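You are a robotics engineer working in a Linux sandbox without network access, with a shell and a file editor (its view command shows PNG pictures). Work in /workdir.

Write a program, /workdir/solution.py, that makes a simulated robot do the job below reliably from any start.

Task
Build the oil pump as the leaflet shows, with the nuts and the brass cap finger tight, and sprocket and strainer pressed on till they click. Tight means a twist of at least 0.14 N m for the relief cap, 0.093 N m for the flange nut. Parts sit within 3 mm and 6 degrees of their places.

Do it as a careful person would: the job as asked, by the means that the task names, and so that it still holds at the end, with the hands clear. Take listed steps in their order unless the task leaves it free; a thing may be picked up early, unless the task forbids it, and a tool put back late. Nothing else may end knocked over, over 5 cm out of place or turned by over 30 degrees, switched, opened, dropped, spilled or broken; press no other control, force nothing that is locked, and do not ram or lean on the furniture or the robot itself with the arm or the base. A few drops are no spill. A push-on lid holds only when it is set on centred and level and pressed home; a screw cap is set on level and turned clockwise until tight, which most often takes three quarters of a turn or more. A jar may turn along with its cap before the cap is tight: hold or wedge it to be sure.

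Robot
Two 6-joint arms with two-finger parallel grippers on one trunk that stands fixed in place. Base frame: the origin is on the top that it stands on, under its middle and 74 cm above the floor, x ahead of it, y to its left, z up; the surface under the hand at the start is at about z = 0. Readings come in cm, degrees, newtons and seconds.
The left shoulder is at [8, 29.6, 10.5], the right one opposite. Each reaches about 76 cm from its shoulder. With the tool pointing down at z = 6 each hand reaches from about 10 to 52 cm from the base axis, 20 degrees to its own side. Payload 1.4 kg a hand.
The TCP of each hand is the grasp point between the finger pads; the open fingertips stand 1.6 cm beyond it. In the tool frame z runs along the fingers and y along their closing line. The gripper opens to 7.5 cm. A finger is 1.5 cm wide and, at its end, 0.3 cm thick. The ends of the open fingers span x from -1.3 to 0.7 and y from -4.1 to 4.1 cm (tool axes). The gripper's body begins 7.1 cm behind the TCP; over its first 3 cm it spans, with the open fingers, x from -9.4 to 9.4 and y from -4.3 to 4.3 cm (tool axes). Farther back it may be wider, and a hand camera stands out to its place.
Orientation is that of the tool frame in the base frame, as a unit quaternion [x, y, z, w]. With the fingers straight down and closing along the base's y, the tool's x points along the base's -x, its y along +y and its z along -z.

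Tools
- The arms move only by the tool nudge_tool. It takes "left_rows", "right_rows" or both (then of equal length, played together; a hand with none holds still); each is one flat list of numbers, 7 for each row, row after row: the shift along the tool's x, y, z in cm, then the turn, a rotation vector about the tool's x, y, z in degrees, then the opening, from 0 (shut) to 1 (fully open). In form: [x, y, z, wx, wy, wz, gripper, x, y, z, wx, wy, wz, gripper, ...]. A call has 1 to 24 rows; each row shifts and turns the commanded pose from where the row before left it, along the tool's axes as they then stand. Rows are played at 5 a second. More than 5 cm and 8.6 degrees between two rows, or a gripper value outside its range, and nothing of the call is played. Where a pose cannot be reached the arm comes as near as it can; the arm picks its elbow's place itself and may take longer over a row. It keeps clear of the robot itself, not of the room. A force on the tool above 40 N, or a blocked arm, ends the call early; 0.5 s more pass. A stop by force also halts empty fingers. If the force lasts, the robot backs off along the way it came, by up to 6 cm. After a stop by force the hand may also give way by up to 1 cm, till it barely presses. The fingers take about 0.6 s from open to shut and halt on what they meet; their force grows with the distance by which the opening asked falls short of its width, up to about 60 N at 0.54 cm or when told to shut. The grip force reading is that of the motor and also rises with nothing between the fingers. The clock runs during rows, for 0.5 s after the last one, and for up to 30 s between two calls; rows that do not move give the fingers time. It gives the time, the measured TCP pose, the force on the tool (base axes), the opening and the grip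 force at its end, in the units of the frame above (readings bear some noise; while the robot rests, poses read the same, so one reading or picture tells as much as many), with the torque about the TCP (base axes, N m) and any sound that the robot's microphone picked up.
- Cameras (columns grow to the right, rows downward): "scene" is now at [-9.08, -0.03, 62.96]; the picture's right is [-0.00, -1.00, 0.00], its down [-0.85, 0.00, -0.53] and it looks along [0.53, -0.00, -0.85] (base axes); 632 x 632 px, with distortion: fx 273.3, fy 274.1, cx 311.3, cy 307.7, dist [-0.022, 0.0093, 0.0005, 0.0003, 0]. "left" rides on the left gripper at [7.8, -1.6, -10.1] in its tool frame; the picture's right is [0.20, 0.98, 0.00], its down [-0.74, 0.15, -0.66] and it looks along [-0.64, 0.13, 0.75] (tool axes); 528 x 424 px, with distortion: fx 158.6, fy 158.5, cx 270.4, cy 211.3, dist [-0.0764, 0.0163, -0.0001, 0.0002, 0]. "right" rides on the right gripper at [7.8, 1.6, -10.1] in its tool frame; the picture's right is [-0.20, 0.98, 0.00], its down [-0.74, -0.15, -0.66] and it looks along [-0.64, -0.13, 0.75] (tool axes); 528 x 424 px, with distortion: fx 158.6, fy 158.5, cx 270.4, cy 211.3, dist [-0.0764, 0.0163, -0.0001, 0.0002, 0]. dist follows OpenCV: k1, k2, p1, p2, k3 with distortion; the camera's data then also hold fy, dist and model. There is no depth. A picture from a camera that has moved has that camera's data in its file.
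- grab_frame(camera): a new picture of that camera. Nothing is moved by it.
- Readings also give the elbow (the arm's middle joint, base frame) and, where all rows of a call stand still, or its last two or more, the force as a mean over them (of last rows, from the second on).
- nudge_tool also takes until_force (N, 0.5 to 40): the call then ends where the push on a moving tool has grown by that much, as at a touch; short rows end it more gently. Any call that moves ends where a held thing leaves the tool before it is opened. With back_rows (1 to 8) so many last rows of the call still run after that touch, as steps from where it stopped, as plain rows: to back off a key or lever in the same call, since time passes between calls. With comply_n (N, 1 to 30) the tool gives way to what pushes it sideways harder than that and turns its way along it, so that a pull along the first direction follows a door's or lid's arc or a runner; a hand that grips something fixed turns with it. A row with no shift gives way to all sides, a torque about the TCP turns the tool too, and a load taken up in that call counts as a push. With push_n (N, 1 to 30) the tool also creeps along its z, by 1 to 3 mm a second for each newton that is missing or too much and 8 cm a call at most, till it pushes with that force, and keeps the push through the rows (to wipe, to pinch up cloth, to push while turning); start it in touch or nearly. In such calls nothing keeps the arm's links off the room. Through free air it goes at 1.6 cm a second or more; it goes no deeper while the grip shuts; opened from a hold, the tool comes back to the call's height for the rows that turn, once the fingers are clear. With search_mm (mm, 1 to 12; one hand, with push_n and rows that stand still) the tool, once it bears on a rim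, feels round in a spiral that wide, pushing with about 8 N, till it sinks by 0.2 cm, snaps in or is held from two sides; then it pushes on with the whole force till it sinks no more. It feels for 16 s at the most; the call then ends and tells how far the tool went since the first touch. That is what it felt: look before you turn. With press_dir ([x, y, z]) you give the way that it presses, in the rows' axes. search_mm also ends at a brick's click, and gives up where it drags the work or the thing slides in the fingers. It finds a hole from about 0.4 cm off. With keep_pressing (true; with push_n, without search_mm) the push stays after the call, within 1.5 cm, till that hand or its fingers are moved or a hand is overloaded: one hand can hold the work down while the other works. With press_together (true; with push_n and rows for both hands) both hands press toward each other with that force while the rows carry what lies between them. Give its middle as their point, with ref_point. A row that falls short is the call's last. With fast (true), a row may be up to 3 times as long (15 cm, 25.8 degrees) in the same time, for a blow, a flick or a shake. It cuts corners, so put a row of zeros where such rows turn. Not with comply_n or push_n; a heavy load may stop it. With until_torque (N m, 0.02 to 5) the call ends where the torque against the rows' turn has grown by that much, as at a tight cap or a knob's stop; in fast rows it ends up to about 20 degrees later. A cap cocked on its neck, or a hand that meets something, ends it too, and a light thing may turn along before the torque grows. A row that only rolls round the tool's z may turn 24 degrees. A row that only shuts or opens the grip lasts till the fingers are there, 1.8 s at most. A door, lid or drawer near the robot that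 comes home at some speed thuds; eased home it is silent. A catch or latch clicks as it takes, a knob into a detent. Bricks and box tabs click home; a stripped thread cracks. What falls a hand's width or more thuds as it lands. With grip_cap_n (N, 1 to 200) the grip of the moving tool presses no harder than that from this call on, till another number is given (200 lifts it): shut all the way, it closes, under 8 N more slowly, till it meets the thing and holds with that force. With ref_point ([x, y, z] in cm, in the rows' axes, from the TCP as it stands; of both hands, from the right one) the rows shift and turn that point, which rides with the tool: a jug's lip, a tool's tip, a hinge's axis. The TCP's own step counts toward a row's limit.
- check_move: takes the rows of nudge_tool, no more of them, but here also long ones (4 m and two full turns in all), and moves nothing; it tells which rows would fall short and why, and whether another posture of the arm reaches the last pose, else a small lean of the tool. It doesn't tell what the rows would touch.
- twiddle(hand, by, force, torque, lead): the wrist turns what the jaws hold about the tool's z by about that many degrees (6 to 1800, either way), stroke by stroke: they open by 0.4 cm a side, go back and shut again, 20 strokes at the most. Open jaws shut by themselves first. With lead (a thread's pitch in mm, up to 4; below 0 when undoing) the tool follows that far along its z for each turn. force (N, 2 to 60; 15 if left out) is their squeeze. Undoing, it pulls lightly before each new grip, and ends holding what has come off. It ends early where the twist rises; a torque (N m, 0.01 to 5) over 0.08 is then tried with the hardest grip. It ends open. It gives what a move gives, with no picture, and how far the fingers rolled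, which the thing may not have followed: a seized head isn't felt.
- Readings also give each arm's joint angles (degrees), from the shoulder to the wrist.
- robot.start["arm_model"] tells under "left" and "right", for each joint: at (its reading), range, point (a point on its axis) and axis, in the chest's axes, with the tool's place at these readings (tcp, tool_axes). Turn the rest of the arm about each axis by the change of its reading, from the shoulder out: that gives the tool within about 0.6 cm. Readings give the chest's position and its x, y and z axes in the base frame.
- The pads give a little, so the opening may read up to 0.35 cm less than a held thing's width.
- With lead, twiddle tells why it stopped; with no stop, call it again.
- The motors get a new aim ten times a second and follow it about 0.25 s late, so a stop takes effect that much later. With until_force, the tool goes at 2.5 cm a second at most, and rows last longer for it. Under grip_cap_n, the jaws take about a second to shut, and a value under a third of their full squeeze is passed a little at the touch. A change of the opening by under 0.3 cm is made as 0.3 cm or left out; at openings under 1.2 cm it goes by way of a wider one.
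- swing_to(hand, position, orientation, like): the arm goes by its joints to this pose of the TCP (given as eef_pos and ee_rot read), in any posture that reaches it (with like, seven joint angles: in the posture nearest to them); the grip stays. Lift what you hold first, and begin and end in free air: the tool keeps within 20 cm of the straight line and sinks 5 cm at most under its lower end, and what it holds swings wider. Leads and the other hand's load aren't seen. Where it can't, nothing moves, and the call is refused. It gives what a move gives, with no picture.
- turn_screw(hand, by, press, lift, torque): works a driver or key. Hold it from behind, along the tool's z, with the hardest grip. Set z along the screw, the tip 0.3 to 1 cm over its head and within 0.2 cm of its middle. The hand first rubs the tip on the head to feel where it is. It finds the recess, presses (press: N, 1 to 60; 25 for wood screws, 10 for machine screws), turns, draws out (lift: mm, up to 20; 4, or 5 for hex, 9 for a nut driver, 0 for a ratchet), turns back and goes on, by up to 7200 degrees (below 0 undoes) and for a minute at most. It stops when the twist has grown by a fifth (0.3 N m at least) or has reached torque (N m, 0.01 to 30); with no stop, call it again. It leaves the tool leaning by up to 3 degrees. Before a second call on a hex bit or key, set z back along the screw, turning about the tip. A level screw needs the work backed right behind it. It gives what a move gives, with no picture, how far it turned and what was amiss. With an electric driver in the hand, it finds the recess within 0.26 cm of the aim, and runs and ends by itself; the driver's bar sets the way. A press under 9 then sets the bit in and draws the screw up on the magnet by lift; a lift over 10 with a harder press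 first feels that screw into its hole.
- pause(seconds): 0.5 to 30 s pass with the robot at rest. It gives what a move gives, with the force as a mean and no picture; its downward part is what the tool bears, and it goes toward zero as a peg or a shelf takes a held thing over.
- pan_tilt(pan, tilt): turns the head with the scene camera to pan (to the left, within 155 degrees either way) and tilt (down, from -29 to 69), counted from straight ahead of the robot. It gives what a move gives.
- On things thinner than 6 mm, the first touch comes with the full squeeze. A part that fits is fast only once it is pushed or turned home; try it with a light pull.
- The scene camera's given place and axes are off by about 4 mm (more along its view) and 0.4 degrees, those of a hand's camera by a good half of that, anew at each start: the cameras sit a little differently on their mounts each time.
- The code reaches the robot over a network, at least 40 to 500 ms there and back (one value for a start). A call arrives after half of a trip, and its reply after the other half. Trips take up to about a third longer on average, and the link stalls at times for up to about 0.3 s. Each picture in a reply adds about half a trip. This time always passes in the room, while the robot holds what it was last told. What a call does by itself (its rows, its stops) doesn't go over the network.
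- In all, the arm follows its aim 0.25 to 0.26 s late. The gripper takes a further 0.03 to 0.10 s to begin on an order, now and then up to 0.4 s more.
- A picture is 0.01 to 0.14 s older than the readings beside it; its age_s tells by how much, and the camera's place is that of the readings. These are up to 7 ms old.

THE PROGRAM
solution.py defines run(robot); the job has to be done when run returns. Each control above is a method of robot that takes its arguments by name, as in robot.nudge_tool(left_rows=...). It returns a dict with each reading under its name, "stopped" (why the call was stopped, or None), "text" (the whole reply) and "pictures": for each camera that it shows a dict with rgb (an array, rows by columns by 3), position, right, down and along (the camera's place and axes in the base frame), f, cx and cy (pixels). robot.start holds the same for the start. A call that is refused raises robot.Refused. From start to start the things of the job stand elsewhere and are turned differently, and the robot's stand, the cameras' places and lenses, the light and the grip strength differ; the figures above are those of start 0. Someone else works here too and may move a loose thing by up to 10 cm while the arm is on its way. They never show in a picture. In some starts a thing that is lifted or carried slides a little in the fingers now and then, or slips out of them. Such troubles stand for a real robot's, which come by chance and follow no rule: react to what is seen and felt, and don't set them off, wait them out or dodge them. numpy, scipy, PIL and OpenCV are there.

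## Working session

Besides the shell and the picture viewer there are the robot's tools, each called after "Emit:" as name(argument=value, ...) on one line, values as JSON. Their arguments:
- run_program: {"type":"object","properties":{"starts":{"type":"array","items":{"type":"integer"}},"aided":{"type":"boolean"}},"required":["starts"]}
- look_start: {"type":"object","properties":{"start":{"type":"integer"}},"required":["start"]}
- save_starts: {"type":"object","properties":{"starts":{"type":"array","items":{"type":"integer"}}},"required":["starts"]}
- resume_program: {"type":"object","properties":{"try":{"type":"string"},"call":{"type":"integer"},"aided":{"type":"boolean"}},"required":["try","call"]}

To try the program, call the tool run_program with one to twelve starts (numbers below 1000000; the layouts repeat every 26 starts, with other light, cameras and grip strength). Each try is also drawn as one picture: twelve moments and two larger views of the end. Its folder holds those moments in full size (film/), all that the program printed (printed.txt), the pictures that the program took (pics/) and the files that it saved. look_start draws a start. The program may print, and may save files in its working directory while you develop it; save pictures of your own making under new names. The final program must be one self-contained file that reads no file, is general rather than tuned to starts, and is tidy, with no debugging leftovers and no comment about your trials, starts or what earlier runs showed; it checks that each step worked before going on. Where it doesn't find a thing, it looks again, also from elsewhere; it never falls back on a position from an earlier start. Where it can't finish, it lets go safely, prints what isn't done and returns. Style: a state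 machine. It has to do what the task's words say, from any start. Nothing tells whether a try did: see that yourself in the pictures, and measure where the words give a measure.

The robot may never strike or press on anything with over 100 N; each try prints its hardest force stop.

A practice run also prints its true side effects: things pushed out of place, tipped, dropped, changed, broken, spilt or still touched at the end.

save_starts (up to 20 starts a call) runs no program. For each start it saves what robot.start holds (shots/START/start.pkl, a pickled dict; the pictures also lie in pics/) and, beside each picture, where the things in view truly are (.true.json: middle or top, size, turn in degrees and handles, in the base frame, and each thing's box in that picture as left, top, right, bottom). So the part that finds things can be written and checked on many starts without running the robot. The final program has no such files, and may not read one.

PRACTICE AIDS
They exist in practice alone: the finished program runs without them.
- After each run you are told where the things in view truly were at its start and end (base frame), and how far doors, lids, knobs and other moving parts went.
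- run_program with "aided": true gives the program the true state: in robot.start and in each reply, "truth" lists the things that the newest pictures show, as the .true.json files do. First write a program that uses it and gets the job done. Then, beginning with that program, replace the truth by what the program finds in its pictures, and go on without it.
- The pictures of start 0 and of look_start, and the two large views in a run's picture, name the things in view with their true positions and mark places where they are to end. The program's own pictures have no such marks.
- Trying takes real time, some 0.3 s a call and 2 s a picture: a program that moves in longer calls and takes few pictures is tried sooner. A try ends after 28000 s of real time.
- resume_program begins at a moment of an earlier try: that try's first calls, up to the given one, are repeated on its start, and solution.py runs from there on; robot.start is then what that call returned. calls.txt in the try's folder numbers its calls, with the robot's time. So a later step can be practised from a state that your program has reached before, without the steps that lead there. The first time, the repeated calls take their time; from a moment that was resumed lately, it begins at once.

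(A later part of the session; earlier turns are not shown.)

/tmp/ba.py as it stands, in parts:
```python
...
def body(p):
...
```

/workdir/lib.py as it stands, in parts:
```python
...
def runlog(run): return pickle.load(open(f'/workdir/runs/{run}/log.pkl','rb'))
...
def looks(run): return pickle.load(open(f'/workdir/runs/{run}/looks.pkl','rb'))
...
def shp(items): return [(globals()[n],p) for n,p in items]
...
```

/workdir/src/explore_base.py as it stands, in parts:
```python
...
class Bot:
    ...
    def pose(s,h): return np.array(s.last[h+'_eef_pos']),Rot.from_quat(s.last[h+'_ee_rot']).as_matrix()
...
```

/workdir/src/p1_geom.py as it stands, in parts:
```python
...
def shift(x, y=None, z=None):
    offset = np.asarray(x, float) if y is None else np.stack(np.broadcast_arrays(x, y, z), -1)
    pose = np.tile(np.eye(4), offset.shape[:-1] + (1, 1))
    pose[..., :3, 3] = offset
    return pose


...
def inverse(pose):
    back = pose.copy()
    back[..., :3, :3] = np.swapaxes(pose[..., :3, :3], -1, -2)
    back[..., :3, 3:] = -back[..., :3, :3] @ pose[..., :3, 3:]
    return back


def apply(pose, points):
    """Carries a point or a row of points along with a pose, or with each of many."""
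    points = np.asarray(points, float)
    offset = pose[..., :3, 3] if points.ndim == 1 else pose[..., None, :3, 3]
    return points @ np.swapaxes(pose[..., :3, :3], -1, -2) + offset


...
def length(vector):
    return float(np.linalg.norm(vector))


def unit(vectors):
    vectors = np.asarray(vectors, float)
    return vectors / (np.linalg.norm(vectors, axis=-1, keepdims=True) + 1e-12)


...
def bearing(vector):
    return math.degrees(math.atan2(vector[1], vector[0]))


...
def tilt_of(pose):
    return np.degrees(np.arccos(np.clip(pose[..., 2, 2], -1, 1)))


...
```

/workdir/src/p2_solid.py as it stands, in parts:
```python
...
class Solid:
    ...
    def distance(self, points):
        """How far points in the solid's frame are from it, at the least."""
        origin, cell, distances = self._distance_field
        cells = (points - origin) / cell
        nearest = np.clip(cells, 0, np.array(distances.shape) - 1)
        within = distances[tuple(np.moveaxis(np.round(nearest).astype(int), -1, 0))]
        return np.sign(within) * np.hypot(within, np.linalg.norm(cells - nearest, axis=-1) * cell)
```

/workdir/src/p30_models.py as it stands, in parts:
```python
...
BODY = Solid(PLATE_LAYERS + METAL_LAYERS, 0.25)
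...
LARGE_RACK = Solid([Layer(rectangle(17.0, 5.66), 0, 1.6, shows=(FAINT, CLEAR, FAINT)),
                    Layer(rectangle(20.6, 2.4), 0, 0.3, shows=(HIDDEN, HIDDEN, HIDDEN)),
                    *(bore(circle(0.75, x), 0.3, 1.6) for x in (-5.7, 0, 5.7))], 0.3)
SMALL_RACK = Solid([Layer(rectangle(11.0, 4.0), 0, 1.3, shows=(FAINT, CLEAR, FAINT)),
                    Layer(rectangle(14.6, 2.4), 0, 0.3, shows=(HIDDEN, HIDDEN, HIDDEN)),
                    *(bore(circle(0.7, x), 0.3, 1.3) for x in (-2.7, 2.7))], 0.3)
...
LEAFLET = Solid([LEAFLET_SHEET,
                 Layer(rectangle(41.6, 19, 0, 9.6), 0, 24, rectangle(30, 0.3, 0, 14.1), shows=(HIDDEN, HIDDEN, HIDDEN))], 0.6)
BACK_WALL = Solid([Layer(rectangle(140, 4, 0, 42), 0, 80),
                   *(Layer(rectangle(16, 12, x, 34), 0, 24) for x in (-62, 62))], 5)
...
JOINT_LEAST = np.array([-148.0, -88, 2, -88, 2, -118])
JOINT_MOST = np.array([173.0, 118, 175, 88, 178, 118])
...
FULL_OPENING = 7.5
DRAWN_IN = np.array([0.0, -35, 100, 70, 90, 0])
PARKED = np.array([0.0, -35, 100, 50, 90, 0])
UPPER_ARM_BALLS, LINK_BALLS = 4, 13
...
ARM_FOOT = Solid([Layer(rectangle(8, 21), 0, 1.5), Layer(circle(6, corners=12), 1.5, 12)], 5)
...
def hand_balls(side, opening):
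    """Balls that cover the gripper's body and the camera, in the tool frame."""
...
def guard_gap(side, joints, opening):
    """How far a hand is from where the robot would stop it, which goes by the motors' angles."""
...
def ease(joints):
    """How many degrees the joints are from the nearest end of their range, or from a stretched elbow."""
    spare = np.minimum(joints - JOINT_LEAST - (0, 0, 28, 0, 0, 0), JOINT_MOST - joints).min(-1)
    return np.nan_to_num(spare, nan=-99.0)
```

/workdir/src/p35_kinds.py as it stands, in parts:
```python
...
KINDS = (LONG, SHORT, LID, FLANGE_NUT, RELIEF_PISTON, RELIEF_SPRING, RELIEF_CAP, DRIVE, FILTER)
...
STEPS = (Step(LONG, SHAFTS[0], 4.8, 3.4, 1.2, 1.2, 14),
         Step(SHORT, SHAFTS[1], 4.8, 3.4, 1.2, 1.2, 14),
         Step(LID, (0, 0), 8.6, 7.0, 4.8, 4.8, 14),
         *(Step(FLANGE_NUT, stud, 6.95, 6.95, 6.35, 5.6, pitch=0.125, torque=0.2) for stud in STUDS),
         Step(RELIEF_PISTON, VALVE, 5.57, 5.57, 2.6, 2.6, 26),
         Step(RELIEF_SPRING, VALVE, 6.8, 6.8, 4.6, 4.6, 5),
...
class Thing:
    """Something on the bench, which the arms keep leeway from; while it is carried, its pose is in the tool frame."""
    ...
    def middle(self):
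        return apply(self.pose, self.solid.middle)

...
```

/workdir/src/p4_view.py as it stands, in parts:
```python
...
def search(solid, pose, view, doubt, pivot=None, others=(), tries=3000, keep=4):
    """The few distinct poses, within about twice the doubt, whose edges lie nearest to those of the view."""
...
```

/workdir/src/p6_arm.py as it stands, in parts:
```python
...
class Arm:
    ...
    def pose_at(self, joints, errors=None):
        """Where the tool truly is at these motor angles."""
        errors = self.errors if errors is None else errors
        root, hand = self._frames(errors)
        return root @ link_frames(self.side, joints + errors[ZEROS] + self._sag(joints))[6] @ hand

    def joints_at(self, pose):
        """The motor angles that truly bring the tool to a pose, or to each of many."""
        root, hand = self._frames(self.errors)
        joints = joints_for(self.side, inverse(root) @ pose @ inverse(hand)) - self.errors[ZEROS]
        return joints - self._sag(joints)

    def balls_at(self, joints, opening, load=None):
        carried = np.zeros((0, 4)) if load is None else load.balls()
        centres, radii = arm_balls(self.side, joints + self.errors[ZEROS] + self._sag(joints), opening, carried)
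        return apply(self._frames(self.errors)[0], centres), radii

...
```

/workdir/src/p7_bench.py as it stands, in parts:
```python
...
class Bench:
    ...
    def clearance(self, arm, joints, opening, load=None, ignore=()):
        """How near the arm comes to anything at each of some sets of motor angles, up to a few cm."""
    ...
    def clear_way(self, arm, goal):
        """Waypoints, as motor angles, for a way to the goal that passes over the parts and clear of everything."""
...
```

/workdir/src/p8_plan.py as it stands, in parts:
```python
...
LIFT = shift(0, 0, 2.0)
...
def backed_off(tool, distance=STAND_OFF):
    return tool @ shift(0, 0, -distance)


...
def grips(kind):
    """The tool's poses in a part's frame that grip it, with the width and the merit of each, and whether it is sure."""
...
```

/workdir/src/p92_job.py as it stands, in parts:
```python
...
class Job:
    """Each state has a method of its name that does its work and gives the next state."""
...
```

View /workdir/tmp/v.png

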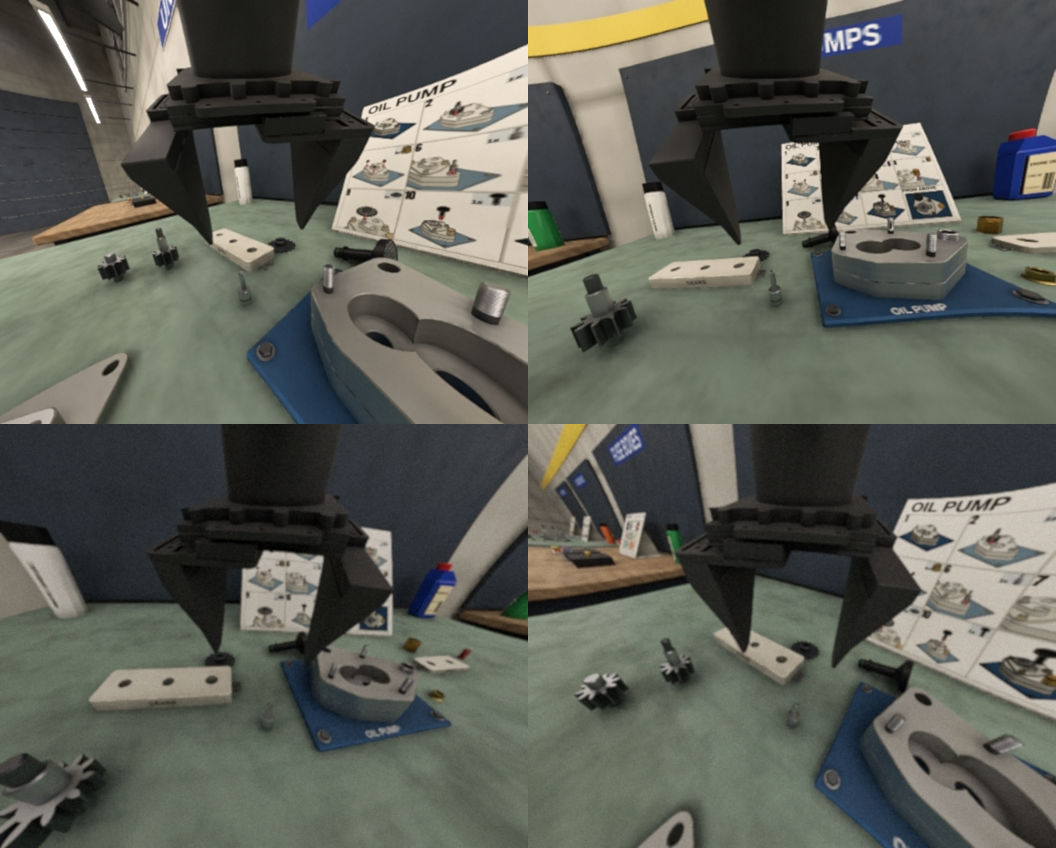

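```bash
cd /workdir && cat src/p1_geom.py | sed -n 1,125p; grep -n "def arm_balls" -B40 -A60 src/p30_models.py | sed -n 1,130p
```

```text
import contextlib
import itertools
import math
import re
from collections import Counter
from dataclasses import dataclass, field
from enum import Enum, auto
from functools import cached_property, lru_cache, partial

import cv2
import numpy as np
from scipy import ndimage
from scipy.spatial import ConvexHull, cKDTree
from scipy.spatial.transform import Rotation


# ---------------------------------------------------------------------------
# Poses: 4 x 4 matrices, in centimetres and degrees
# ---------------------------------------------------------------------------

UP = np.array([0.0, 0.0, 1.0])


def shift(x, y=None, z=None):
    offset = np.asarray(x, float) if y is None else np.stack(np.broadcast_arrays(x, y, z), -1)
    pose = np.tile(np.eye(4), offset.shape[:-1] + (1, 1))
    pose[..., :3, 3] = offset
    return pose


def turn(vector):
    """The pose that turns by a rotation vector."""
    pose = np.eye(4)
    pose[:3, :3] = cv2.Rodrigues(np.radians(np.asarray(vector, float)))[0]
    return pose


def turn_round(axis, angle):
    a, b = (axis + 1) % 3, (axis + 2) % 3
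    pose = np.tile(np.eye(4), np.shape(angle) + (1, 1))
    pose[..., a, a] = pose[..., b, b] = np.cos(np.radians(angle))
    pose[..., b, a] = np.sin(np.radians(angle))
    pose[..., a, b] = -pose[..., b, a]
    return pose


def turn_x(angle):
    return turn_round(0, angle)


def turn_y(angle):
    return turn_round(1, angle)


def turn_z(angle):
    return turn_round(2, angle)


def turn_of(pose):
    """The rotation vector of a pose."""
    return Rotation.from_matrix(pose[..., :3, :3]).as_rotvec(degrees=True)


def turn_about(point, vector):
    return shift(point) @ turn(vector) @ shift(-np.asarray(point))


def inverse(pose):
    back = pose.copy()
    back[..., :3, :3] = np.swapaxes(pose[..., :3, :3], -1, -2)
    back[..., :3, 3:] = -back[..., :3, :3] @ pose[..., :3, 3:]
    return back


def apply(pose, points):
    """Carries a point or a row of points along with a pose, or with each of many."""
    points = np.asarray(points, float)
    offset = pose[..., :3, 3] if points.ndim == 1 else pose[..., None, :3, 3]
    return points @ np.swapaxes(pose[..., :3, :3], -1, -2) + offset


def difference(a, b):
    """The shift and the turn, in the outer frame's axes, that take pose a to pose b."""
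    return np.r_[b[:3, 3] - a[:3, 3], turn_of(b @ inverse(a))]


def straying(a, b):
    """The shift and the turn, in the axes of pose a, that take it to pose b."""
    return difference(np.eye(4), inverse(a) @ b)


def moved(pose, step):
    return shift(step[:3]) @ turn_about(pose[:3, 3], step[3:]) @ pose


def length(vector):
    return float(np.linalg.norm(vector))


def unit(vectors):
    vectors = np.asarray(vectors, float)
    return vectors / (np.linalg.norm(vectors, axis=-1, keepdims=True) + 1e-12)


def wrap(angle, period=360.0):
    return (angle + period / 2) % period - period / 2


def bearing(vector):
    return math.degrees(math.atan2(vector[1], vector[0]))


def turn_between(a, b):
    """The shortest rotation vector that takes direction a to direction b."""
    axis = np.cross(a, b)
    return unit(axis) * math.degrees(math.atan2(length(axis), np.dot(a, b)))


def tilt_of(pose):
    return np.degrees(np.arccos(np.clip(pose[..., 2, 2], -1, 1)))


def combinations(*axes):
    """Each combination of the axes' values, as one flat array for each axis."""
    return [column.ravel() for column in np.meshgrid(*axes, indexing="ij")]
148-    x, y, z = np.moveaxis(apply(tool, -WRIST_TO_TOOL) - arm_root(side), -1, 0)
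149-    swing = np.arctan2(y, x)
150-    hand = turn_z(-np.degrees(swing)) @ tool
151-    pitch = np.arctan2(hand[..., 0, 2], hand[..., 2, 2]) % (2 * np.pi)
152-    out, up = np.hypot(x, y) - SHOULDER_OUT - WRIST * np.sin(pitch), z - WRIST * np.cos(pitch)
153-    cosine = (out ** 2 + up ** 2 - UPPER_ARM ** 2 - FOREARM ** 2) / (2 * UPPER_ARM * FOREARM)
154-    bend = np.arccos(np.where(np.abs(cosine) < 1, cosine, np.nan))
155-    shoulder = np.arctan2(out, up) - np.arctan2(FOREARM * np.sin(bend), UPPER_ARM + FOREARM * cosine)
156-    elbow = bend + np.radians(ELBOW_KINK)
157-    yaw = np.pi / 2 - side * np.arcsin(np.clip(hand[..., 1, 2], -1, 1))
158-    roll = np.arctan2(hand[..., 1, 0], hand[..., 1, 1])
159-    return np.degrees(np.stack([side * swing, shoulder, elbow, pitch - shoulder - elbow, yaw, side * roll], -1))
160-
161-
162-def balls_along(start, end, radius, number):
163-    return np.c_[np.linspace(start, end, number), np.full(number, radius)]
164-
165-
166-@lru_cache(maxsize=64)
167-def finger_balls(opening):
168-    """Balls (x, y, z, radius) that cover the fingers, in the tool frame."""
169-    balls = []
170-    for z, number in ((1.38, 3), (0.85, 4), (0.1, 4), (-0.7, 5), (-1.6, 5), (-2.7, 4), (-3.9, 4)):
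171-        back, front, inner, outer = (np.interp(z, *np.array(FINGER).T[[0, k]]) for k in (1, 2, 3, 4))
172-        radius = max((outer - inner) / 2, 0.17)
173-        for y in np.array([-1, 1]) * (opening / 2 + inner + radius):
174-            balls.append(balls_along((back + radius, y, z), (front - radius, y, z), radius, number))
175-    return np.vstack(balls)
176-
177-
178-@lru_cache(maxsize=64)
179-def hand_balls(side, opening):
180-    """Balls that cover the gripper's body and the camera, in the tool frame."""
181-    slides = [balls_along((-9.0, y, -5.7), (-0.4, y, -5.7), 1.3, 6) for y in (-opening / 2 - 1.2, opening / 2 + 1.2)]
182-    housing = [balls_along((-8.4, y, -7.8), (-0.9, y, -7.8), 2.0, 4) for y in (-2.8, 0, 2.8)]
183-    camera = camera_mount(side)[:3, 3]
184-    return np.vstack([*slides, *housing, balls_along((-4.4, 0, -11), (-4.4, 0, -18), 3.8, 3), [(-8, 0, -10.5, 2.5)],
185-                      balls_along((0, 0, -14), camera, 1.2, 5), [(*(camera + (0.4, 0, -0.5)), 2.0)]])
186-
187-
188:def arm_balls(side, joints, opening, carried):
189-    """The centres and radii of balls that cover an arm, with some room to spare, its fingers and their load."""
190-    frames = link_frames(side, joints)
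191-    links = ((frames[1], balls_along((0, 0, 8), (0, 0, UPPER_ARM), 5.0, UPPER_ARM_BALLS)),
192-             (frames[2] @ turn_y(ELBOW_KINK), balls_along((-6, 0, 0), (-6, 0, 24.5), 4.2, 6)),
193-             (frames[3], balls_along((0, 0, WRIST), (-7, 0, WRIST), 4.0, 3)),
194-             (frames[6], hand_balls(side, round(opening, 1)) + (0, 0, 0, 0.3)),
195-             (frames[6], finger_balls(round(opening, 1))),
196-             (frames[6], carried))
197-    return (np.concatenate([apply(frame, balls[:, :3]) for frame, balls in links], -2),
198-            np.concatenate([balls[:, 3] for _, balls in links]))
199-
200-
201-def guard_gap(side, joints, opening):
202-    """How far a hand is from where the robot would stop it, which goes by the motors' angles."""
203-    centres, radii = arm_balls(side, joints, opening, np.zeros((0, 4)))
204-    centres[..., 1] = np.abs(centres[..., 1])
205-    gaps = np.min([np.linalg.norm(np.maximum(np.abs(centres - middle) - half, 0), axis=-1) - distance
206-                   for middle, half, distance in GUARDED], 0)
207-    return (gaps - 0.6 * radii)[..., LINK_BALLS:].min(-1)
208-
209-
210-def ease(joints):
211-    """How many degrees the joints are from the nearest end of their range, or from a stretched elbow."""
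212-    spare = np.minimum(joints - JOINT_LEAST - (0, 0, 28, 0, 0, 0), JOINT_MOST - joints).min(-1)
213-    return np.nan_to_num(spare, nan=-99.0)
```

```bash
cd /workdir && sed -n 96,147p src/p30_models.py; cat > dev/state.py <<'E'
"""Rebuilds a Job offline from a run's looks and trace."""
import sys,re,ast,os; os.environ['OMP_NUM_THREADS']=os.environ['OPENBLAS_NUM_THREADS']='1'; sys.path.insert(0,'/workdir')
import lib,time
from lib import *
class Robot:
    class Refused(Exception): pass
    def check_move(s,**k): return {'text':'every row is in reach'}
    def __init__(s,o): s.start=o
def state(run,call):
    L=runlog(run); l=[x for x in looks(run) if x['call']<=call][-1]
    rd={}
    for n,k,o,p in L[:call+1]: rd.update(o)
    job=Job(Robot(rd)); b=job.bench
    errs=ast.literal_eval(re.search(r'body .*? (\[\[.*\]\])',open(f'/workdir/runs/{run}/trace.txt').read())[1])
    for a,e in zip(b.arms,errs):
        a.errors[:11]=e
        if length(a.aim-PARKED)<6: a.aim=PARKED.copy()
    KS={k.solid:k for k in KINDS}; b.fixed=[]
    for s,p in shp(l['fixed']):
        if s is ARM_FOOT: continue
        b.fixed.append(Thing(s,p,KS.get(s),leeway={LEAFLET:.7,LARGE_RACK:.2,SMALL_RACK:.2}.get(s,0)))
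        if s is BODY: b.body=b.fixed[-1]
    b.bounds.append(Thing(BACK_WALL,b.body.pose))
    b.loose=[Thing(s,p,KS[s]) for s,p in shp(l['loose'])]
    job.to_do=list(STEPS[-l['todo']:])
    return job
def near(job,xy): return min(job.bench.loose,key=lambda t:length(t.middle[:2]-xy))
E
python3 - <<'E'
import sys; sys.path.insert(0,'dev')
from state import *
job=state('027_start91',933); b=job.bench; t=near(job,(17,28)); print(t.middle,[ (a.name,a.errors[:11]) for a in b.arms], JOINT_LEAST,JOINT_MOST)
print([(x.kind.name,x.middle.round()) for x in b.loose], b.body.middle)
tools,widths,merits,sure=grips(t.kind)
for a in b.arms:
    q=a.joints_at(t.pose@tools); e=ease(q); ok=np.flatnonzero(e>-3)
    c=b.clearance(a,q[ok],1.9,ignore=[t]); g=guard_gap(a.side,q[ok],1.9)
    eb=ease(a.joints_at(backed_off(t.pose@tools[ok])));el=ease(a.joints_at(LIFT@t.pose@tools[ok]))
    print(a.name,len(tools),len(ok))
    for k in np.argsort(-np.minimum(e[ok]/4,c))[:8]: print('  ',round(180-float(tilt_of(tools[ok[k]]))),widths[ok[k]],q[ok[k]].round(),e[ok[k]].round(1),eb[k].round(1),el[k].round(1),c[k].round(2),g[k].round(2))
E
```

```text
POLE_FOOT = Solid([Layer(rectangle(10, 10), 0, 3)], 5)
ARM_FOOT = Solid([Layer(rectangle(8, 21), 0, 1.5), Layer(circle(6, corners=12), 1.5, 12)], 5)
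# The robot keeps its hands from these boxes on either side: the middle of each, half its size and the distance.
GUARDED = (((5.75, 30, 0), (0, 6.8, 2.8), 5.7), ((7.4, 30, 0), (0, 0, 10.8), 5.9), ((-0.6, 0, 0), (0, 0, 2.8), 6.7))


@lru_cache(maxsize=64)
def fingers(opening):
    layers = []
    for side in (-1, 1):
        rings = [rectangle(front - back, outer - inner, (front + back) / 2, side * (opening + inner + outer) / 2)
                 for _, back, front, inner, outer in FINGER]
        layers += [Layer(rings[k], FINGER[k][0], FINGER[k + 1][0], rings[k + 1],
                         shows=(HIDDEN, FAINT if k == 2 else HIDDEN, FAINT)) for k in range(3)]
    return Solid(layers)


def arm_root(side):
    return np.array([6.0, -30.0 * side, 10.5])


def camera_mount(side):
    """Where a hand's camera is meant to sit in the tool frame."""
    right, along = unit((-0.203 * side, 0.979, 0)), unit((-0.643, -0.1333 * side, 0.7543))
    mount = shift(7.8, 1.6 * side, -10.1)
    mount[:3, :3] = Rotation.from_matrix(np.c_[right, np.cross(along, right), along]).as_matrix()
    return mount


def link_frames(side, joints):
    """The frames of the six links, each with its origin in its joint, and then the tool's."""
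    q = np.moveaxis(np.asarray(joints, float), -1, 0)
    steps = (shift(arm_root(side)) @ turn_z(side * q[0]),
             shift(SHOULDER_OUT, 0, 0) @ turn_y(q[1]),
             shift(0, 0, UPPER_ARM) @ turn_y(q[2] - ELBOW_KINK),
             shift(0, 0, FOREARM) @ turn_y(q[3] + ELBOW_KINK),
             shift(0, 0, WRIST) @ turn_x(side * (q[4] - 90)),
             turn_z(side * q[5]),
             shift(WRIST_TO_TOOL))
    return list(itertools.accumulate(steps, np.matmul))


def joint_motions(side, joints, point):
    """How a point of the tool shifts (cm) and the tool turns for a radian of each joint: one row a joint."""
    frames = link_frames(side, joints)
    axes = np.stack([frame[..., :3, axis] * (1 if axis == 1 else side) for frame, axis in zip(frames, JOINT_AXES)], -2)
    levers = np.stack([apply(frames[6], point) - frame[..., :3, 3] for frame in frames[:6]], -2)
    return np.concatenate([np.cross(axes, levers), axes], -1)


def joints_for(side, tool):
    """The joint angles for a tool pose, or for each of many; NaN where the arm is too short."""
[17.14418153 28.47436995  0.5272811 ] [('right', array([-1.1,  0.2,  0.2,  0.9, -1.7,  1.5, -1.1, -0.9, -0.3, -0.1, -0.8])), ('left', array([ 0.6,  0.1,  0.1,  1.5,  1.1,  0.7, -0.1, -0.5, -0.3,  0. , -0.7]))] [-148.  -88.    2.  -88.    2. -118.] [173. 118. 175.  88. 178. 118.]
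[('flange nut', array([17., 28.,  1.])), ('relief spring', array([15., 13.,  1.])), ('relief cap', array([19., -0.,  1.])), ('oil strainer', array([ 8., 64.,  2.])), ('drive sprocket', array([21., 69.,  1.])), ('relief piston', array([ 4., 16.,  2.]))] [29.57718729 38.47198349  3.47306152]
right 990 100
   45 1.49 [ 73.  57.  50.  36.  61. -37.] 20.0 25.4 15.8 -0.22 0.84
   45 1.49 [ 73.  57.  50.  36.  61. -36.] 19.7 25.3 15.6 -0.31 0.67
   52 1.49 [ 72.  51.  65.  20.  56. -34.] 34.5 40.0 31.9 -0.65 1.59
   38 1.29 [78. 55. 51. 35. 85. -9.] 20.6 27.9 16.2 -0.83 0.25
   52 1.49 [ 72.  52.  64.  20.  56. -34.] 34.1 39.8 31.6 -0.93 1.38
   45 1.29 [78. 48. 69. 17. 84. -9.] 38.6 45.9 35.9 -1.07 0.42
   52 1.49 [ 72.  53.  64.  19.  56. -33.] 33.6 39.4 31.1 -1.3 1.13
   38 1.49 [ 82.  58.  45.  39. 105.  18.] 15.2 22.5 10.2 -1.39 -1.39
left 990 365
   30 1.49 [ 35.   6. 136.  63. 102. -25.] 24.8 16.2 19.4 -0.5 1.82
   30 1.29 [ 19.  12. 131.  66.  95. -12.] 21.9 13.7 17.0 -0.6 2.05
   30 1.49 [ 35.   6. 137.  62. 102. -25.] 25.6 16.9 20.2 -0.73 1.59
   37 1.29 [ 20.  20. 127.  70.  96. -10.] 18.4 10.3 13.7 -0.8 3.4
   37 1.49 [ 37.  15. 133.  66. 104. -21.] 22.0 13.6 17.0 -0.8 2.81
   37 1.29 [ 55.   6. 143.  61. 110. -32.] 26.9 17.7 21.1 -0.8 2.22
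   37 1.29 [-49.   4. 145.  60.  67.  33.] 27.7 18.3 21.7 -0.82 2.1
   30 1.29 [ 19.  12. 131.  65.  95. -12.] 22.7 14.4 17.7 -0.92 1.73
```

```bash
cd /workdir && cat >> dev/state.py <<'E'
NAMES={id(v):k for k,v in vars(lib).items() if isinstance(v,Solid)}
def why(b,a,q,opening,load=None,ignore=()):
    centres,radii=a.balls_at(q[None],opening,load); centres=centres[0]; out={}
    def put(n,g): out[n]=(round(float(g.min()),1),int(g.argmin()))
    put('table',centres[:,2]-radii)
    up=unit(centres[1]-centres[0]); fs=centres-centres[0]+8*up
    g=np.linalg.norm(np.cross(fs,up),axis=-1)-4.8-radii; g[:LINK_BALLS]=9; put('upperarm',g)
    g=np.linalg.norm(fs,axis=-1)-7.3-radii; g[:LINK_BALLS]=9; put('shoulder',g)
    for t in b.fixed+b.loose+b.feet+b.bounds:
        if t in ignore: continue
        g=t.solid.distance(apply(inverse(t.pose),centres))-radii-t.leeway
        if t in b.feet: g[:UPPER_ARM_BALLS]=9
        n=NAMES[id(t.solid)]
        if n not in out or g.min()<out[n][0]: put(n,g)
    for o in b.arms:
        if o is not a:
            p,s=o.balls_at(PARKED,FULL_OPENING); put('other',(np.linalg.norm(centres[:,None]-p,axis=-1)-s).min(1)-radii-1.5)
    out['guard']=(round(float(guard_gap(a.side,q,opening)),1),0)
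    return sorted(out.items(),key=lambda kv:kv[1][0])[:3]
def options(job,t,n=6,emin=-3):
    b=job.bench; tools,widths,merits,sure=grips(t.kind); w=widths.min()+.6
    for a in b.arms:
        q=a.joints_at(t.pose@tools); e=ease(q); ok=np.flatnonzero((e>emin)&((t.pose@tools)[:,2,2]<-.3))
        print(a.name,len(ok))
        if not len(ok): continue
        c=b.clearance(a,q[ok],w,ignore=[t]); eb=ease(a.joints_at(backed_off(t.pose@tools[ok])))
        for k in np.argsort(-np.minimum(e[ok]/4,c))[:n]: print('  ',round(180-float(tilt_of(tools[ok[k]]))),widths[ok[k]],q[ok[k]].round(),e[ok[k]].round(1),eb[k].round(1),c[k].round(2),why(b,a,q[ok[k]],w,ignore=[t]))
E
python3 - <<'E'
import sys; sys.path.insert(0,'dev')
from state import *
job=state('027_start91',933); options(job,near(job,(17,28)))
print(LINK_BALLS,len(hand_balls(1,2.)))
job=state('027_start97',304); t=near(job,(15,39)); print(t.middle,bearing(t.pose[:3,0]),job.bench.body.middle,[(x.kind.name,x.middle.round()) for x in job.bench.loose]); options(job,t)
E
```

```text
right 38
   45 1.49 [ 73.  57.  50.  36.  61. -37.] 20.0 25.4 -0.22 [('ARM_FOOT', (-0.2, 19)), ('table', (0.4, 49)), ('guard', (0.8, 0))]
   45 1.49 [ 73.  57.  50.  36.  61. -36.] 19.7 25.3 -0.31 [('ARM_FOOT', (-0.3, 19)), ('table', (0.1, 49)), ('guard', (0.7, 0))]
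   52 1.49 [ 72.  51.  65.  20.  56. -34.] 34.5 40.0 -0.65 [('table', (-0.7, 46)), ('ARM_FOOT', (0.5, 19)), ('guard', (1.6, 0))]
   38 1.29 [78. 55. 51. 35. 85. -9.] 20.6 27.9 -0.83 [('ARM_FOOT', (-0.8, 34)), ('SPRING', (0.0, 46)), ('guard', (0.2, 0))]
   52 1.49 [ 72.  52.  64.  20.  56. -34.] 34.1 39.8 -0.93 [('table', (-0.9, 46)), ('ARM_FOOT', (0.4, 19)), ('guard', (1.4, 0))]
   45 1.29 [78. 48. 69. 17. 84. -9.] 38.6 45.9 -1.07 [('SPRING', (-1.1, 46)), ('ARM_FOOT', (-0.5, 34)), ('table', (0.4, 52))]
left 287
   30 1.49 [ 35.   6. 136.  63. 102. -25.] 24.8 16.2 -0.5 [('shoulder', (-0.5, 46)), ('upperarm', (0.2, 46)), ('table', (0.5, 47))]
   30 1.29 [ 19.  12. 131.  66.  95. -12.] 21.9 13.7 -0.6 [('upperarm', (-0.6, 46)), ('shoulder', (-0.6, 46)), ('table', (0.5, 47))]
   30 1.49 [ 35.   6. 137.  62. 102. -25.] 25.6 16.9 -0.73 [('shoulder', (-0.7, 46)), ('upperarm', (0.1, 46)), ('table', (0.2, 47))]
   37 1.29 [ 20.  20. 127.  70.  96. -10.] 18.4 10.3 -0.8 [('table', (-0.8, 13)), ('upperarm', (0.1, 46)), ('shoulder', (0.9, 46))]
   37 1.49 [ 37.  15. 133.  66. 104. -21.] 22.0 13.6 -0.8 [('table', (-0.8, 13)), ('upperarm', (0.3, 46)), ('shoulder', (0.3, 46))]
   37 1.29 [ 55.   6. 143.  61. 110. -32.] 26.9 17.7 -0.8 [('table', (-0.8, 13)), ('shoulder', (-0.3, 28)), ('SPRING', (-0.3, 40))]
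13 34
[15.39035318 38.85573269  1.07715341] -67.5368018354225 [40.00772841 39.34547555  3.47351977] [('pump cover', array([15., 39.,  1.])), ('drive sprocket', array([58., 74.,  1.])), ('oil strainer', array([25., 57.,  2.])), ('flange nut', array([21., 21.,  1.])), ('relief cap', array([37.,  3.,  1.])), ('relief piston', array([48., 15.,  2.])), ('flange nut', array([34., 19.,  1.])), ('relief spring', array([37., 18.,  1.])), ('flange nut', array([41., 23.,  1.]))]
right 8
   60 2.35 [ 76.  67.  39.  16.  59. -22.] 8.9 24.2 -1.86 [('table', (-1.9, 46)), ('ARM_FOOT', (-0.3, 34)), ('NUT', (-0.2, 46))]
   60 2.35 [ 75.  63.  47.  12.  58. -23.] 16.9 29.5 -1.86 [('table', (-1.9, 46)), ('NUT', (-0.7, 46)), ('ARM_FOOT', (-0.1, 34))]
   68 2.35 [ 76.  65.  49.  -1.  56. -18.] 19.2 33.2 -3.7 [('table', (-3.7, 46)), ('ARM_FOOT', (-0.3, 34)), ('guard', (0.1, 0))]
   68 2.35 [ 75.  62.  55.  -4.  55. -18.] 25.4 37.8 -3.7 [('table', (-3.7, 46)), ('ARM_FOOT', (-0.1, 34)), ('guard', (0.2, 0))]
   68 2.35 [ 74.  59.  61.  -6.  55. -19.] 30.8 41.9 -3.7 [('table', (-3.7, 46)), ('NUT', (-0.2, 46)), ('ARM_FOOT', (0.1, 33))]
   68 2.35 [ 76.  66.  48.  -0.  56. -18.] 17.7 32.2 -3.91 [('table', (-3.9, 46)), ('ARM_FOOT', (-0.3, 34)), ('guard', (0.1, 0))]
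left 66
   30 2.35 [-77.   4. 137.  64.  74.  31.] 24.2 15.5 1.12 [('table', (1.1, 47)), ('guard', (1.5, 0)), ('ARM_FOOT', (1.6, 93))]
   22 2.35 [-74.  -4. 139.  62.  77.  36.] 26.2 17.4 1.04 [('shoulder', (1.0, 36)), ('table', (1.1, 47)), ('guard', (1.6, 0))]
   30 2.35 [-76.   2. 139.  63.  73.  33.] 24.8 16.0 0.97 [('shoulder', (1.0, 36)), ('table', (1.1, 47)), ('guard', (1.3, 0))]
   15 2.35 [-70. -12. 142.  60.  81.  41.] 27.9 18.9 0.31 [('shoulder', (0.3, 36)), ('table', (1.1, 47)), ('guard', (1.7, 0))]
   22 2.35 [-72.  -6. 141.  62.  76.  38.] 26.5 17.5 0.26 [('shoulder', (0.3, 36)), ('table', (1.1, 47)), ('guard', (1.5, 0))]
   30 2.35 [-73.  -1. 141.  63.  72.  35.] 25.4 16.4 0.21 [('shoulder', (0.2, 36)), ('table', (1.1, 47)), ('guard', (1.2, 0))]
```

```bash
cd /workdir && W=260 ./tr 027_start81 0 9000 'bearings|stroke|seated|bear |inhand|height|lowered|thread' | tail -62 | head -32; sed -n 286,292p runs/027_start97/calls.txt | cut -c1-200
```

```text
325 == TAKE nut
335 took [.7,.71,.7,.71,.71] 1.22 slip [.02,0,.11]
335 == SET_IN nut
358 == LET_GO nut
361 == SCREW nut
457 == CHECK nut
468 inspect [52,-38] right [(nut,[52.4,-37.52,.53],0,.74)]
469 grasp right lean 15 w 1.29 3.09 merit 3.79 q [-10,44,68,55,86,-17] [41,29,78,58,88,-4] to [37.46,-2.06,5.6]
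469 == TAKE nut
480 took [.7,.69,.69,.69,.62] 1.22 slip [-.03,0,0]
480 == SET_IN nut
501 == LET_GO nut
504 == SCREW nut
595 == CHECK nut
597 BARRED right [80,-16,145,56,83,51] l short: row 13 (row 13: the arm would meet the robots body; short by .6 cm and 0 degrees; no clear postur
598 BARRED right [74,-9,142,58,78,45] l short: row 12 (row 12: the arm would meet the robots body; short by .5 cm and 0 degrees; no clear postur
607 inspect [2,-16] right [(nut,[2.49,-16.21,.53],0,.71)]
608 BARRED right [119,-25,139,65,90,-56] l short: row 11,12 (row 11: the arm would meet the robots body; short by 1 cm and 1 degrees; no clear po
609 BARRED right [126,-19,137,66,95,-49] l short: row 12,13 (row 12: the arm would meet the robots body; short by .5 cm and 1 degrees; no clear po
610 BARRED right [83,-5,130,68,82,27] l short: row 19,20,21,22,23 (row 19: the arm would meet the robots body; short by .5 cm and 1 degrees;
611 BARRED right [129,-10,142,58,100,-45] l short: row 15 (row 15: the arm would meet the robots body; short by 2.1 cm and 0 degrees; no clear postur
612 BARRED right [81,5,133,62,79,24] l short: row 20,21,22,23 (row 20: the arm would meet the robots body; short by 3.1 cm and 0 degrees; no 
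613 grasp right lean 22.5 w 1.29 3.09 merit -3.14 q [134,-2,138,60,104,-39] [81,28,100,63,109,-59] to [20,-1,0]
613 == TAKE nut
623 took [.72,.61,.58,.58,.7] 1.35 slip [-.04,0,-.06]
623 == SET_DOWN nut
623 !! SETBACK NoWay the right arm has no free way [set_down:2100,travel:1516,route:1491,clear_way:1486]
625 == SET_DOWN nut
625 !! SETBACK NoWay the right arm has no free way [set_down:2100,travel:1516,route:1491,clear_way:1486]
627 == SET_DOWN nut
627 !! SETBACK NoWay the right arm has no free way [set_down:2100,travel:1516,route:1491,clear_way:1486]
629 == SET_DOWN nut
286 388.3 s nudge_tool
287 389.2 s swing_to
288 389.4 s grab_frame
289 391.9 s check_move
290 392.7 s check_move
291 393.5 s check_move
292 394.3 s check_move
```

```bash
cd /workdir && python3 - <<'E'
import sys; sys.path.insert(0,'dev')
from state import *
for run,cs in (('027_start81',(597,598,608,609,610,611,612,613)),('027_start97',(289,290))):
  for c in cs:
    n,k,o,p=runlog(run)[c]; r=np.reshape(list(k.values())[0],(-1,7)); print(c,n,len(r),r[0,6],o['text'][:330].replace('\n',' '))
job=state('027_start81',623); b=job.bench; a=b.arms[0]; print(a.name,a.aim,a.width)
print(why(b,a,a.aim,1.35))
for q in ([80,-16,145,56,83,51],[74,-9,142,58,78,45],[119,-25,139,65,90,-56],[126,-19,137,66,95,-49],[83,-5,130,68,82,27],[129,-10,142,58,100,-45],[81,5,133,62,79,24]):
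    print(q,a.pose_at(np.array(q,float))[:3,3].round(1),why(b,a,np.array(q,float),7.5),guard_gap(1,np.array(q,float),3.))
E
```

```text
597 check_move 16 0.3861866666666666 right hand would fall short: row 13 (row 13: the arm would meet the robot's body; short by 0.6 cm and 0.0 degrees; no clear posture reaches the last pose from here; it does with the tool turned by [-13.0, -7.0, 2.0] degrees about the base axes)
598 check_move 15 0.3861866666666666 right hand would fall short: row 12 (row 12: the arm would meet the robot's body; short by 0.5 cm and 0.0 degrees; no clear posture reaches the last pose from here; it does with the tool turned by [-13.0, -7.0, 4.0] degrees about the base axes)
608 check_move 15 1.0 right hand would fall short: row 11, 12 (row 11: the arm would meet the robot's body; short by 1.0 cm and 1.0 degrees; no clear posture reaches the last pose from here)
609 check_move 16 1.0 right hand would fall short: row 12, 13 (row 12: the arm would meet the robot's body; short by 0.5 cm and 1.0 degrees; no clear posture reaches the last pose from here; it does with the tool turned by [-3.0, -30.0, 0.0] degrees about the base axes)
610 check_move 23 1.0 right hand would fall short: row 19, 20, 21, 22, 23 (row 19: the arm would meet the robot's body; short by 0.5 cm and 1.0 degrees; no clear posture reaches the last pose from here)
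611 check_move 18 1.0 right hand would fall short: row 15 (row 15: the arm would meet the robot's body; short by 2.1 cm and 0.0 degrees; no clear posture reaches the last pose from here; it does with the tool turned by [-1.0, -15.0, 0.0] degrees about the base axes)
612 check_move 23 1.0 right hand would fall short: row 20, 21, 22, 23 (row 20: the arm would meet the robot's body; short by 3.1 cm and 0.0 degrees; no clear posture reaches the last pose from here; it does with the tool turned by [-25.0, 17.0, 1.0] degrees about the base axes)
613 check_move 19 1.0 every row is in reach
289 check_move 23 1.0 left hand would fall short: row 22, 23 (row 22: the arm would meet the robot's body; short by 0.3 cm and 0.0 degrees; no clear posture reaches the last pose from here; it does with the tool turned by [-14.0, 5.0, -3.0] degrees about the base axes)
290 check_move 23 1.0 left hand would fall short: row 22, 23 (row 22: the arm would meet the robot's body; short by 0.3 cm and 0.0 degrees; no clear posture reaches the last pose from here; it does with the tool turned by [-14.0, 5.0, -4.0] degrees about the base axes)
right [134.88152078  -4.35575979 136.04310596  65.07445235 104.67350133 -38.97506645] 1.35
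[('guard', (0.8, 0)), ('NUT', (1.3, 50)), ('ARM_FOOT', (1.6, 52))]
[80, -16, 145, 56, 83, 51] [  2.9 -16.    1.6] [('guard', (-2.8, 0)), ('ARM_FOOT', (-0.8, 55)), ('shoulder', (-0.6, 18))] -0.6879860442892525
[74, -9, 142, 58, 78, 45] [  3.2 -15.7   1.9] [('guard', (-2.6, 0)), ('ARM_FOOT', (-0.8, 56)), ('shoulder', (-0.1, 18))] -0.40292521050703944
[119, -25, 139, 65, 90, -56] [  2.6 -15.9   5.5] [('shoulder', (-1.2, 24)), ('guard', (-1.1, 0)), ('upperarm', (0.2, 52))] 0.44704126116820964
[126, -19, 137, 66, 95, -49] [  2.  -16.    5.5] [('guard', (-0.9, 0)), ('shoulder', (-0.6, 24)), ('upperarm', (1.2, 52))] 0.5443577443797153
[83, -5, 130, 68, 82, 27] [  3.4 -15.    5.2] [('guard', (-0.7, 0)), ('POLE', (0.4, 19)), ('ARM_FOOT', (2.2, 49))] 0.7200591021971027
[129, -10, 142, 58, 100, -45] [  2.8 -16.1   1.9] [('guard', (-2.0, 0)), ('ARM_FOOT', (-0.8, 58)), ('shoulder', (-0.1, 24))] -0.27340569713558777
[81, 5, 133, 62, 79, 24] [  3.3 -15.5   1.7] [('guard', (-1.5, 0)), ('POLE_FOOT', (-0.9, 19)), ('table', (0.2, 47))] 0.004417884756041032
```

```bash
cd /workdir && python3 - <<'E'
import sys; sys.path.insert(0,'dev')
from state import *
job=state('027_start81',623); b=job.bench; a=b.arms[0]
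print([(x.kind.name,x.middle.round()) for x in b.loose])
t=near(job,(2,-16)); b.loose.remove(t)
t.pose=inverse(a.pose)@LIFT@t.pose; a.load=t; a.opening=0
bar=[np.array(q,float) for q in ([80,-16,145,56,83,51],[74,-9,142,58,78,45],[119,-25,139,65,90,-56],[126,-19,137,66,95,-49],[83,-5,130,68,82,27],[129,-10,142,58,100,-45],[81,5,133,62,79,24])]
g=np.array([81,26,99,65,109,-59.])
for barred in ([],bar):
    a.barred=barred
    print(b.clearance(a,np.array([a.aim,g]),1.35,t))
    try: print(np.round(b.clear_way(a,g)))
    except NoWay as e: print(e)
for c in range(613,624):
    n,k,o,p=runlog('027_start81')[c]; print(c,n,o.get('right_joint angles'),len(k.get('right_rows',[]))//7)
E
```

```text
[('flange nut', array([  2., -16.,   1.])), ('relief cap', array([ 32., -16.,   1.])), ('oil strainer', array([25., -8.,  2.])), ('drive sprocket', array([13., 20.,  1.])), ('relief piston', array([17.,  8.,  2.])), ('relief spring', array([44.,  2.,  1.]))]
[0.82921155 1.24360128]
the right arm has no free way
[0.82921155 1.24360128]
the right arm has no free way
613 check_move None 19
614 check_move None 15
615 nudge_tool [136.5, -4.4, 0.0, 131.3, 69.7, 103.7, -36.5] 15
616 swing_to [136.4, -4.0, 0.0, 131.4, 69.4, 103.7, -36.5] 0
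617 grab_frame None 0
618 nudge_tool [135.3, -3.2, 0.0, 135.7, 63.8, 103.7, -37.5] 2
619 grab_frame None 0
620 nudge_tool [134.2, -2.8, 0.0, 138.4, 60.6, 103.8, -38.9] 2
621 nudge_tool [134.6, -2.0, 0.0, 138.4, 60.1, 104.3, -38.9] 1
622 nudge_tool [134.7, -1.9, 0.0, 138.5, 60.0, 104.6, -38.9] 1
623 nudge_tool [134.8, -4.4, 0.0, 136.0, 65.1, 104.6, -39.0] 3
```

```bash
cd /workdir && python3 - <<'E'
import sys; sys.path.insert(0,'dev')
from state import *
job=state('027_start81',623); b=job.bench; a=b.arms[0]
t=near(job,(2,-16)); b.loose.remove(t)
t.pose=inverse(a.pose)@LIFT@t.pose; a.load=t; a.opening=0
g=np.array([81,26,99,65,109,-59.])
for q in (a.aim,g):
  T=a.pose_at(q)
  for dz in (0,3,6,10,14):
    qq=a.joints_at(shift(0,0,dz)@T); print(qq.round(),ease(qq).round(),why(b,a,qq,1.35,t))
q1=a.joints_at(shift(0,0,6)@a.pose);q2=a.joints_at(shift(0,0,6)@a.pose_at(g))
for q in np.linspace(q1,q2,6): print(q.round(),a.pose_at(q)[:3,3].round(),why(b,a,q,1.35,t))
print(DRAWN_IN,PARKED)
E
```

```text
[135.  -4. 136.  65. 105. -39.] 23.0 [('guard', (0.8, 0)), ('ARM_FOOT', (1.3, 109)), ('table', (2.0, 110))]
[135.  -7. 131.  73. 105. -39.] 15.0 [('guard', (1.5, 0)), ('shoulder', (2.5, 36)), ('ARM_FOOT', (3.4, 109))]
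[135. -10. 126.  80. 105. -39.] 8.0 [('guard', (3.3, 0)), ('shoulder', (3.7, 96)), ('POLE', (4.4, 12))]
[135. -11. 118.  90. 105. -39.] -2.0 [('POLE', (3.8, 12)), ('shoulder', (4.0, 109)), ('upperarm', (5.3, 46))]
[134. -11. 109.  99. 105. -39.] -11.0 [('POLE', (3.3, 12)), ('shoulder', (5.3, 109)), ('upperarm', (5.9, 46))]
[ 81.  26.  99.  65. 109. -59.] 23.0 [('PISTON', (1.2, 14)), ('POLE', (1.6, 6)), ('table', (1.8, 110))]
[ 81.  24.  95.  71. 109. -59.] 17.0 [('POLE', (1.6, 6)), ('PISTON', (2.8, 13)), ('POLE_FOOT', (4.4, 19))]
[ 81.  23.  90.  78. 109. -59.] 10.0 [('POLE', (1.6, 6)), ('PISTON', (5.2, 13)), ('STRAINER', (5.4, 110))]
[ 81.  22.  82.  86. 109. -59.] 2.0 [('POLE', (1.6, 6)), ('STRAINER', (7.7, 110)), ('BODY', (7.8, 111))]
[ 81.  23.  71.  96. 109. -59.] -8.0 [('POLE', (1.7, 6)), ('upperarm', (9.0, 0)), ('shoulder', (9.0, 0))]
[135. -10. 126.  80. 105. -39.] [  2. -16.  10.] [('guard', (3.3, 0)), ('shoulder', (3.7, 96)), ('POLE', (4.4, 12))]
[124.  -3. 119.  80. 106. -43.] [  3. -12.  10.] [('POLE', (-0.5, 9)), ('guard', (6.2, 0)), ('POLE_FOOT', (6.7, 13))]
[113.   3. 112.  79. 106. -47.] [ 5. -8. 11.] [('POLE', (-4.5, 9)), ('guard', (3.7, 0)), ('POLE_FOOT', (5.0, 106))]
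[102.  10. 104.  79. 107. -51.] [ 9. -5. 11.] [('POLE', (-4.5, 8)), ('guard', (2.6, 0)), ('POLE_FOOT', (5.1, 108))]
[ 92.  16.  97.  78. 108. -55.] [14. -2. 10.] [('POLE', (-3.0, 8)), ('guard', (3.2, 0)), ('POLE_FOOT', (6.2, 19))]
[ 81.  23.  90.  78. 109. -59.] [20. -0. 10.] [('POLE', (1.6, 6)), ('PISTON', (5.2, 13)), ('STRAINER', (5.4, 110))]
[  0. -35. 100.  70.  90.   0.] [  0. -35. 100.  50.  90.   0.]
```

```bash
cd /workdir && grep -n "TAKE relief spring" runs/027_start78/trace.txt | head -2; n=$(grep "TAKE relief spring" runs/027_start78/trace.txt | head -1 | sed 's/^\[\([0-9]*\).*/\1/'); W=200 ./tr 027_start78 $((n-1)) $((n+190)) 'bearings|stroke' | head -90
```

```text
270:[965 1172] == TAKE relief spring
964 inspect [55,1] left [(spring,[55.36,.64,1.3],0,.74)]
965 grasp left lean 30 w 1.2 3 merit 3.35 q [30,55,49,46,90,-1] [47,45,56,49,90,1] to [42.98,-10,4.6]
965 == TAKE spring
977 took [.65,.66,.65,.65,.75] 1.15 slip [.26,0,.2]
977 == SET_IN spring
980 inhand [.69,.73,.74] 1.15 [-.05,.04,-.05,-.09,.19,.06]
987 inhand [.77,.79,.79] 1.15 [.01,.02,-.01,-.05,.06,.03]
992 lowered [.02,-.02,.26] -> [.23,-.3,-.24,-1.32,-1.09,-.07] [5.9,-5.9,4.7,-.03]
993 inhand [.79,.79,.79] 1.15 [-.02,.01,0,-.03,-.13,.02]
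993 height 6.57 .43 6.57 (T,[43.2,-9.2,8.1],66,1)
994 bear 5 6.38 [-6,5.5,1.9,.04]
995 bear 2 6.52 [.5,-1,2.4,.01]
996 inhand [.8,.8,.8] 1.15 [0,.01,.01,-.01,-.07,.01]
996 height 6.55 .29 6.51 (T,[43.1,-9.2,8.1],66,1)
1002 inhand [.76,.76,.76] 1.15 [.01,.01,0,-.01,-.01,0]
1011 lowered [.11,.2,.27] -> [.44,-.2,-.31,-1.07,-1.19,.41] [3.3,-4,6.2,-.03]
1012 inhand [.79,.79,.79] 1.15 [-.03,.01,0,-.02,-.12,.01]
1012 height 6.51 .53 6.5 (T,[43.2,-9.2,8.1],66,1)
1013 bear 5 6.34 [-5.1,5.2,1.1,.06]
1014 bear 2 6.51 [6.4,-6.3,6.6,.01]
1015 inhand [.8,.81,.8] 1.15 [-.01,.01,.01,-.02,-.12,.01]
1015 height 6.5 .49 6.51 (T,[43.2,-9.2,8.1],66,1)
1022 inhand [.81,.81,.81] 1.15 [0,-0,.01,.01,.02,-0]
1033 lowered [0,-0,.38] -> [.02,.05,-1.59,-.37,-.16,.07] [.7,-1.7,5.4,0]
1034 inhand [.6,.59,.59] 1.15 [-.02,0,-0,-0,.02,0]
1034 height 5.27 .13 5.22 (T,[42.7,-8.8,6.9],65,2)
1035 bear 5 5.13 [-3.5,4.2,1.4,-.02]
1036 bear 2 5.27 [6.6,-6.6,5.8,-.06]
1037 inhand [.62,.63,.62] 1.15 [-.01,0,0,-0,.01,0]
1037 height 5.28 .14 5.27 (T,[42.7,-8.8,6.9],65,2)
1044 inhand [.77,.77,.77] 1.15 [.03,.01,-0,-.01,.1,.01]
1059 lowered [-.06,.06,.11] -> [.38,-.4,-2.47,-1.8,-1.75,.2] [1.1,-1.9,5.6,-.01]
1060 inhand [.47,.59,.55] 1.15 [-.03,-0,-.01,.01,-0,-0]
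1060 height 4.4 .76 4.35 (T,[43.3,-9.4,6],66,1)
1067 inhand [.82,.82,.82] 1.15 [-.01,0,.01,0,-.17,-0]
1071 inhand [.81,.82,.82] 1.15 [-.01,0,.01,-0,-.12,-0]
1076 lowered [-.02,-.02,.34] -> [.19,-.17,-.34,-1.34,-1.37,-.18] [2.7,-4.1,5.1,.01]
1077 inhand [.84,.83,.83] 1.15 [-.02,-0,.01,.01,-.23,-.01]
1077 height 6.48 .29 6.46 (T,[42.9,-9.1,8.1],64,3)
1078 bear 5 6.32 [1.1,-1,6,-.02]
1079 bear 2 6.37 [-.8,.9,2.9,-.01]
1080 inhand [.84,.84,.84] 1.15 [-.01,.01,0,-.02,-.19,.01]
1080 height 6.46 .25 6.37 (T,[42.9,-9.1,8.1],64,2)
1087 inhand [.82,.82,.82] 1.15 [.01,-0,0,0,-.08,-0]
1095 lowered [.01,-.02,.27] -> [.16,-.07,-1.62,-1.13,-.98,.23] [2.5,-3.1,5.5,.01]
1096 inhand [.61,.6,.6] 1.15 [-.02,0,-.01,-.01,.02,0]
1096 height 5.25 .13 5.2 (T,[42.6,-8.8,6.9],64,1)
1097 bear 5 5.1 [-2.9,2.9,2.7,.03]
1098 bear 2 5.2 [.4,-1.4,3.4,.01]
1099 inhand [.66,.68,.66] 1.15 [-0,.01,-.01,-.01,.06,0]
1099 height 5.26 .15 5.21 (T,[42.6,-8.8,6.9],64,1)
1101 inhand [.8,.8,.8] 1.15 [.03,0,-0,-0,.18,0]
1113 lowered [.03,0,.24] -> [.26,-.27,-2.36,-1.33,-.95,.1] [7,-6.3,4.7,0]
1114 inhand [.5,.55,.55] 1.15 [-.02,0,-.01,-0,.03,0]
1114 height 4.44 .77 4.45 (T,[43.3,-9.4,6.1],64,0)
1121 inhand [.83,.81,.81] 1.15 [-.01,-.01,.01,.03,-.07,-.02]
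1130 lowered [.06,-.05,.2] -> [.19,-.09,-.34,-1.01,-.95,.05] [2.5,-2.8,4.1,.03]
1131 inhand [.82,.82,.81] 1.15 [-.01,-0,0,-0,-.13,-0]
1131 height 6.45 .3 6.46 (T,[43,-8.9,8.1],63,2)
1132 bear 5 6.28 [1,-1.7,6.6,-.04]
1133 bear 2 6.34 [-5.5,6.5,.3,.03]
1134 inhand [.83,.84,.84] 1.15 [-.01,-0,.01,-0,-.17,0]
1134 height 6.44 .28 6.34 (T,[43,-8.9,8.1],63,2)
1141 inhand [.86,.86,.86] 1.15 [0,-0,0,0,-.11,-0]
1151 lowered [-0,.03,.21] -> [.25,-.19,-.44,-1.47,-1.2,.07] [-5.4,4.9,0,-.04]
1152 inhand [.85,.84,.62] 1.15 [-.01,0,0,-.01,-.09,0]
1152 height 6.47 .4 6.36 (T,[42.8,-9.3,8.1],63,2)
1153 bear 5 6.32 [1.9,-3.2,7.3,-.04]
1154 bear 2 6.46 [5.8,-5.3,5.9,.01]
1155 inhand [.84,.84,.84] 1.15 [-.01,-0,.01,-0,-.14,0]
1155 height 6.45 .37 6.46 (T,[42.8,-9.2,8.1],63,2)
1155 !!  the spring does not go in [set_in:2130]
1155 == LET_GO spring
```

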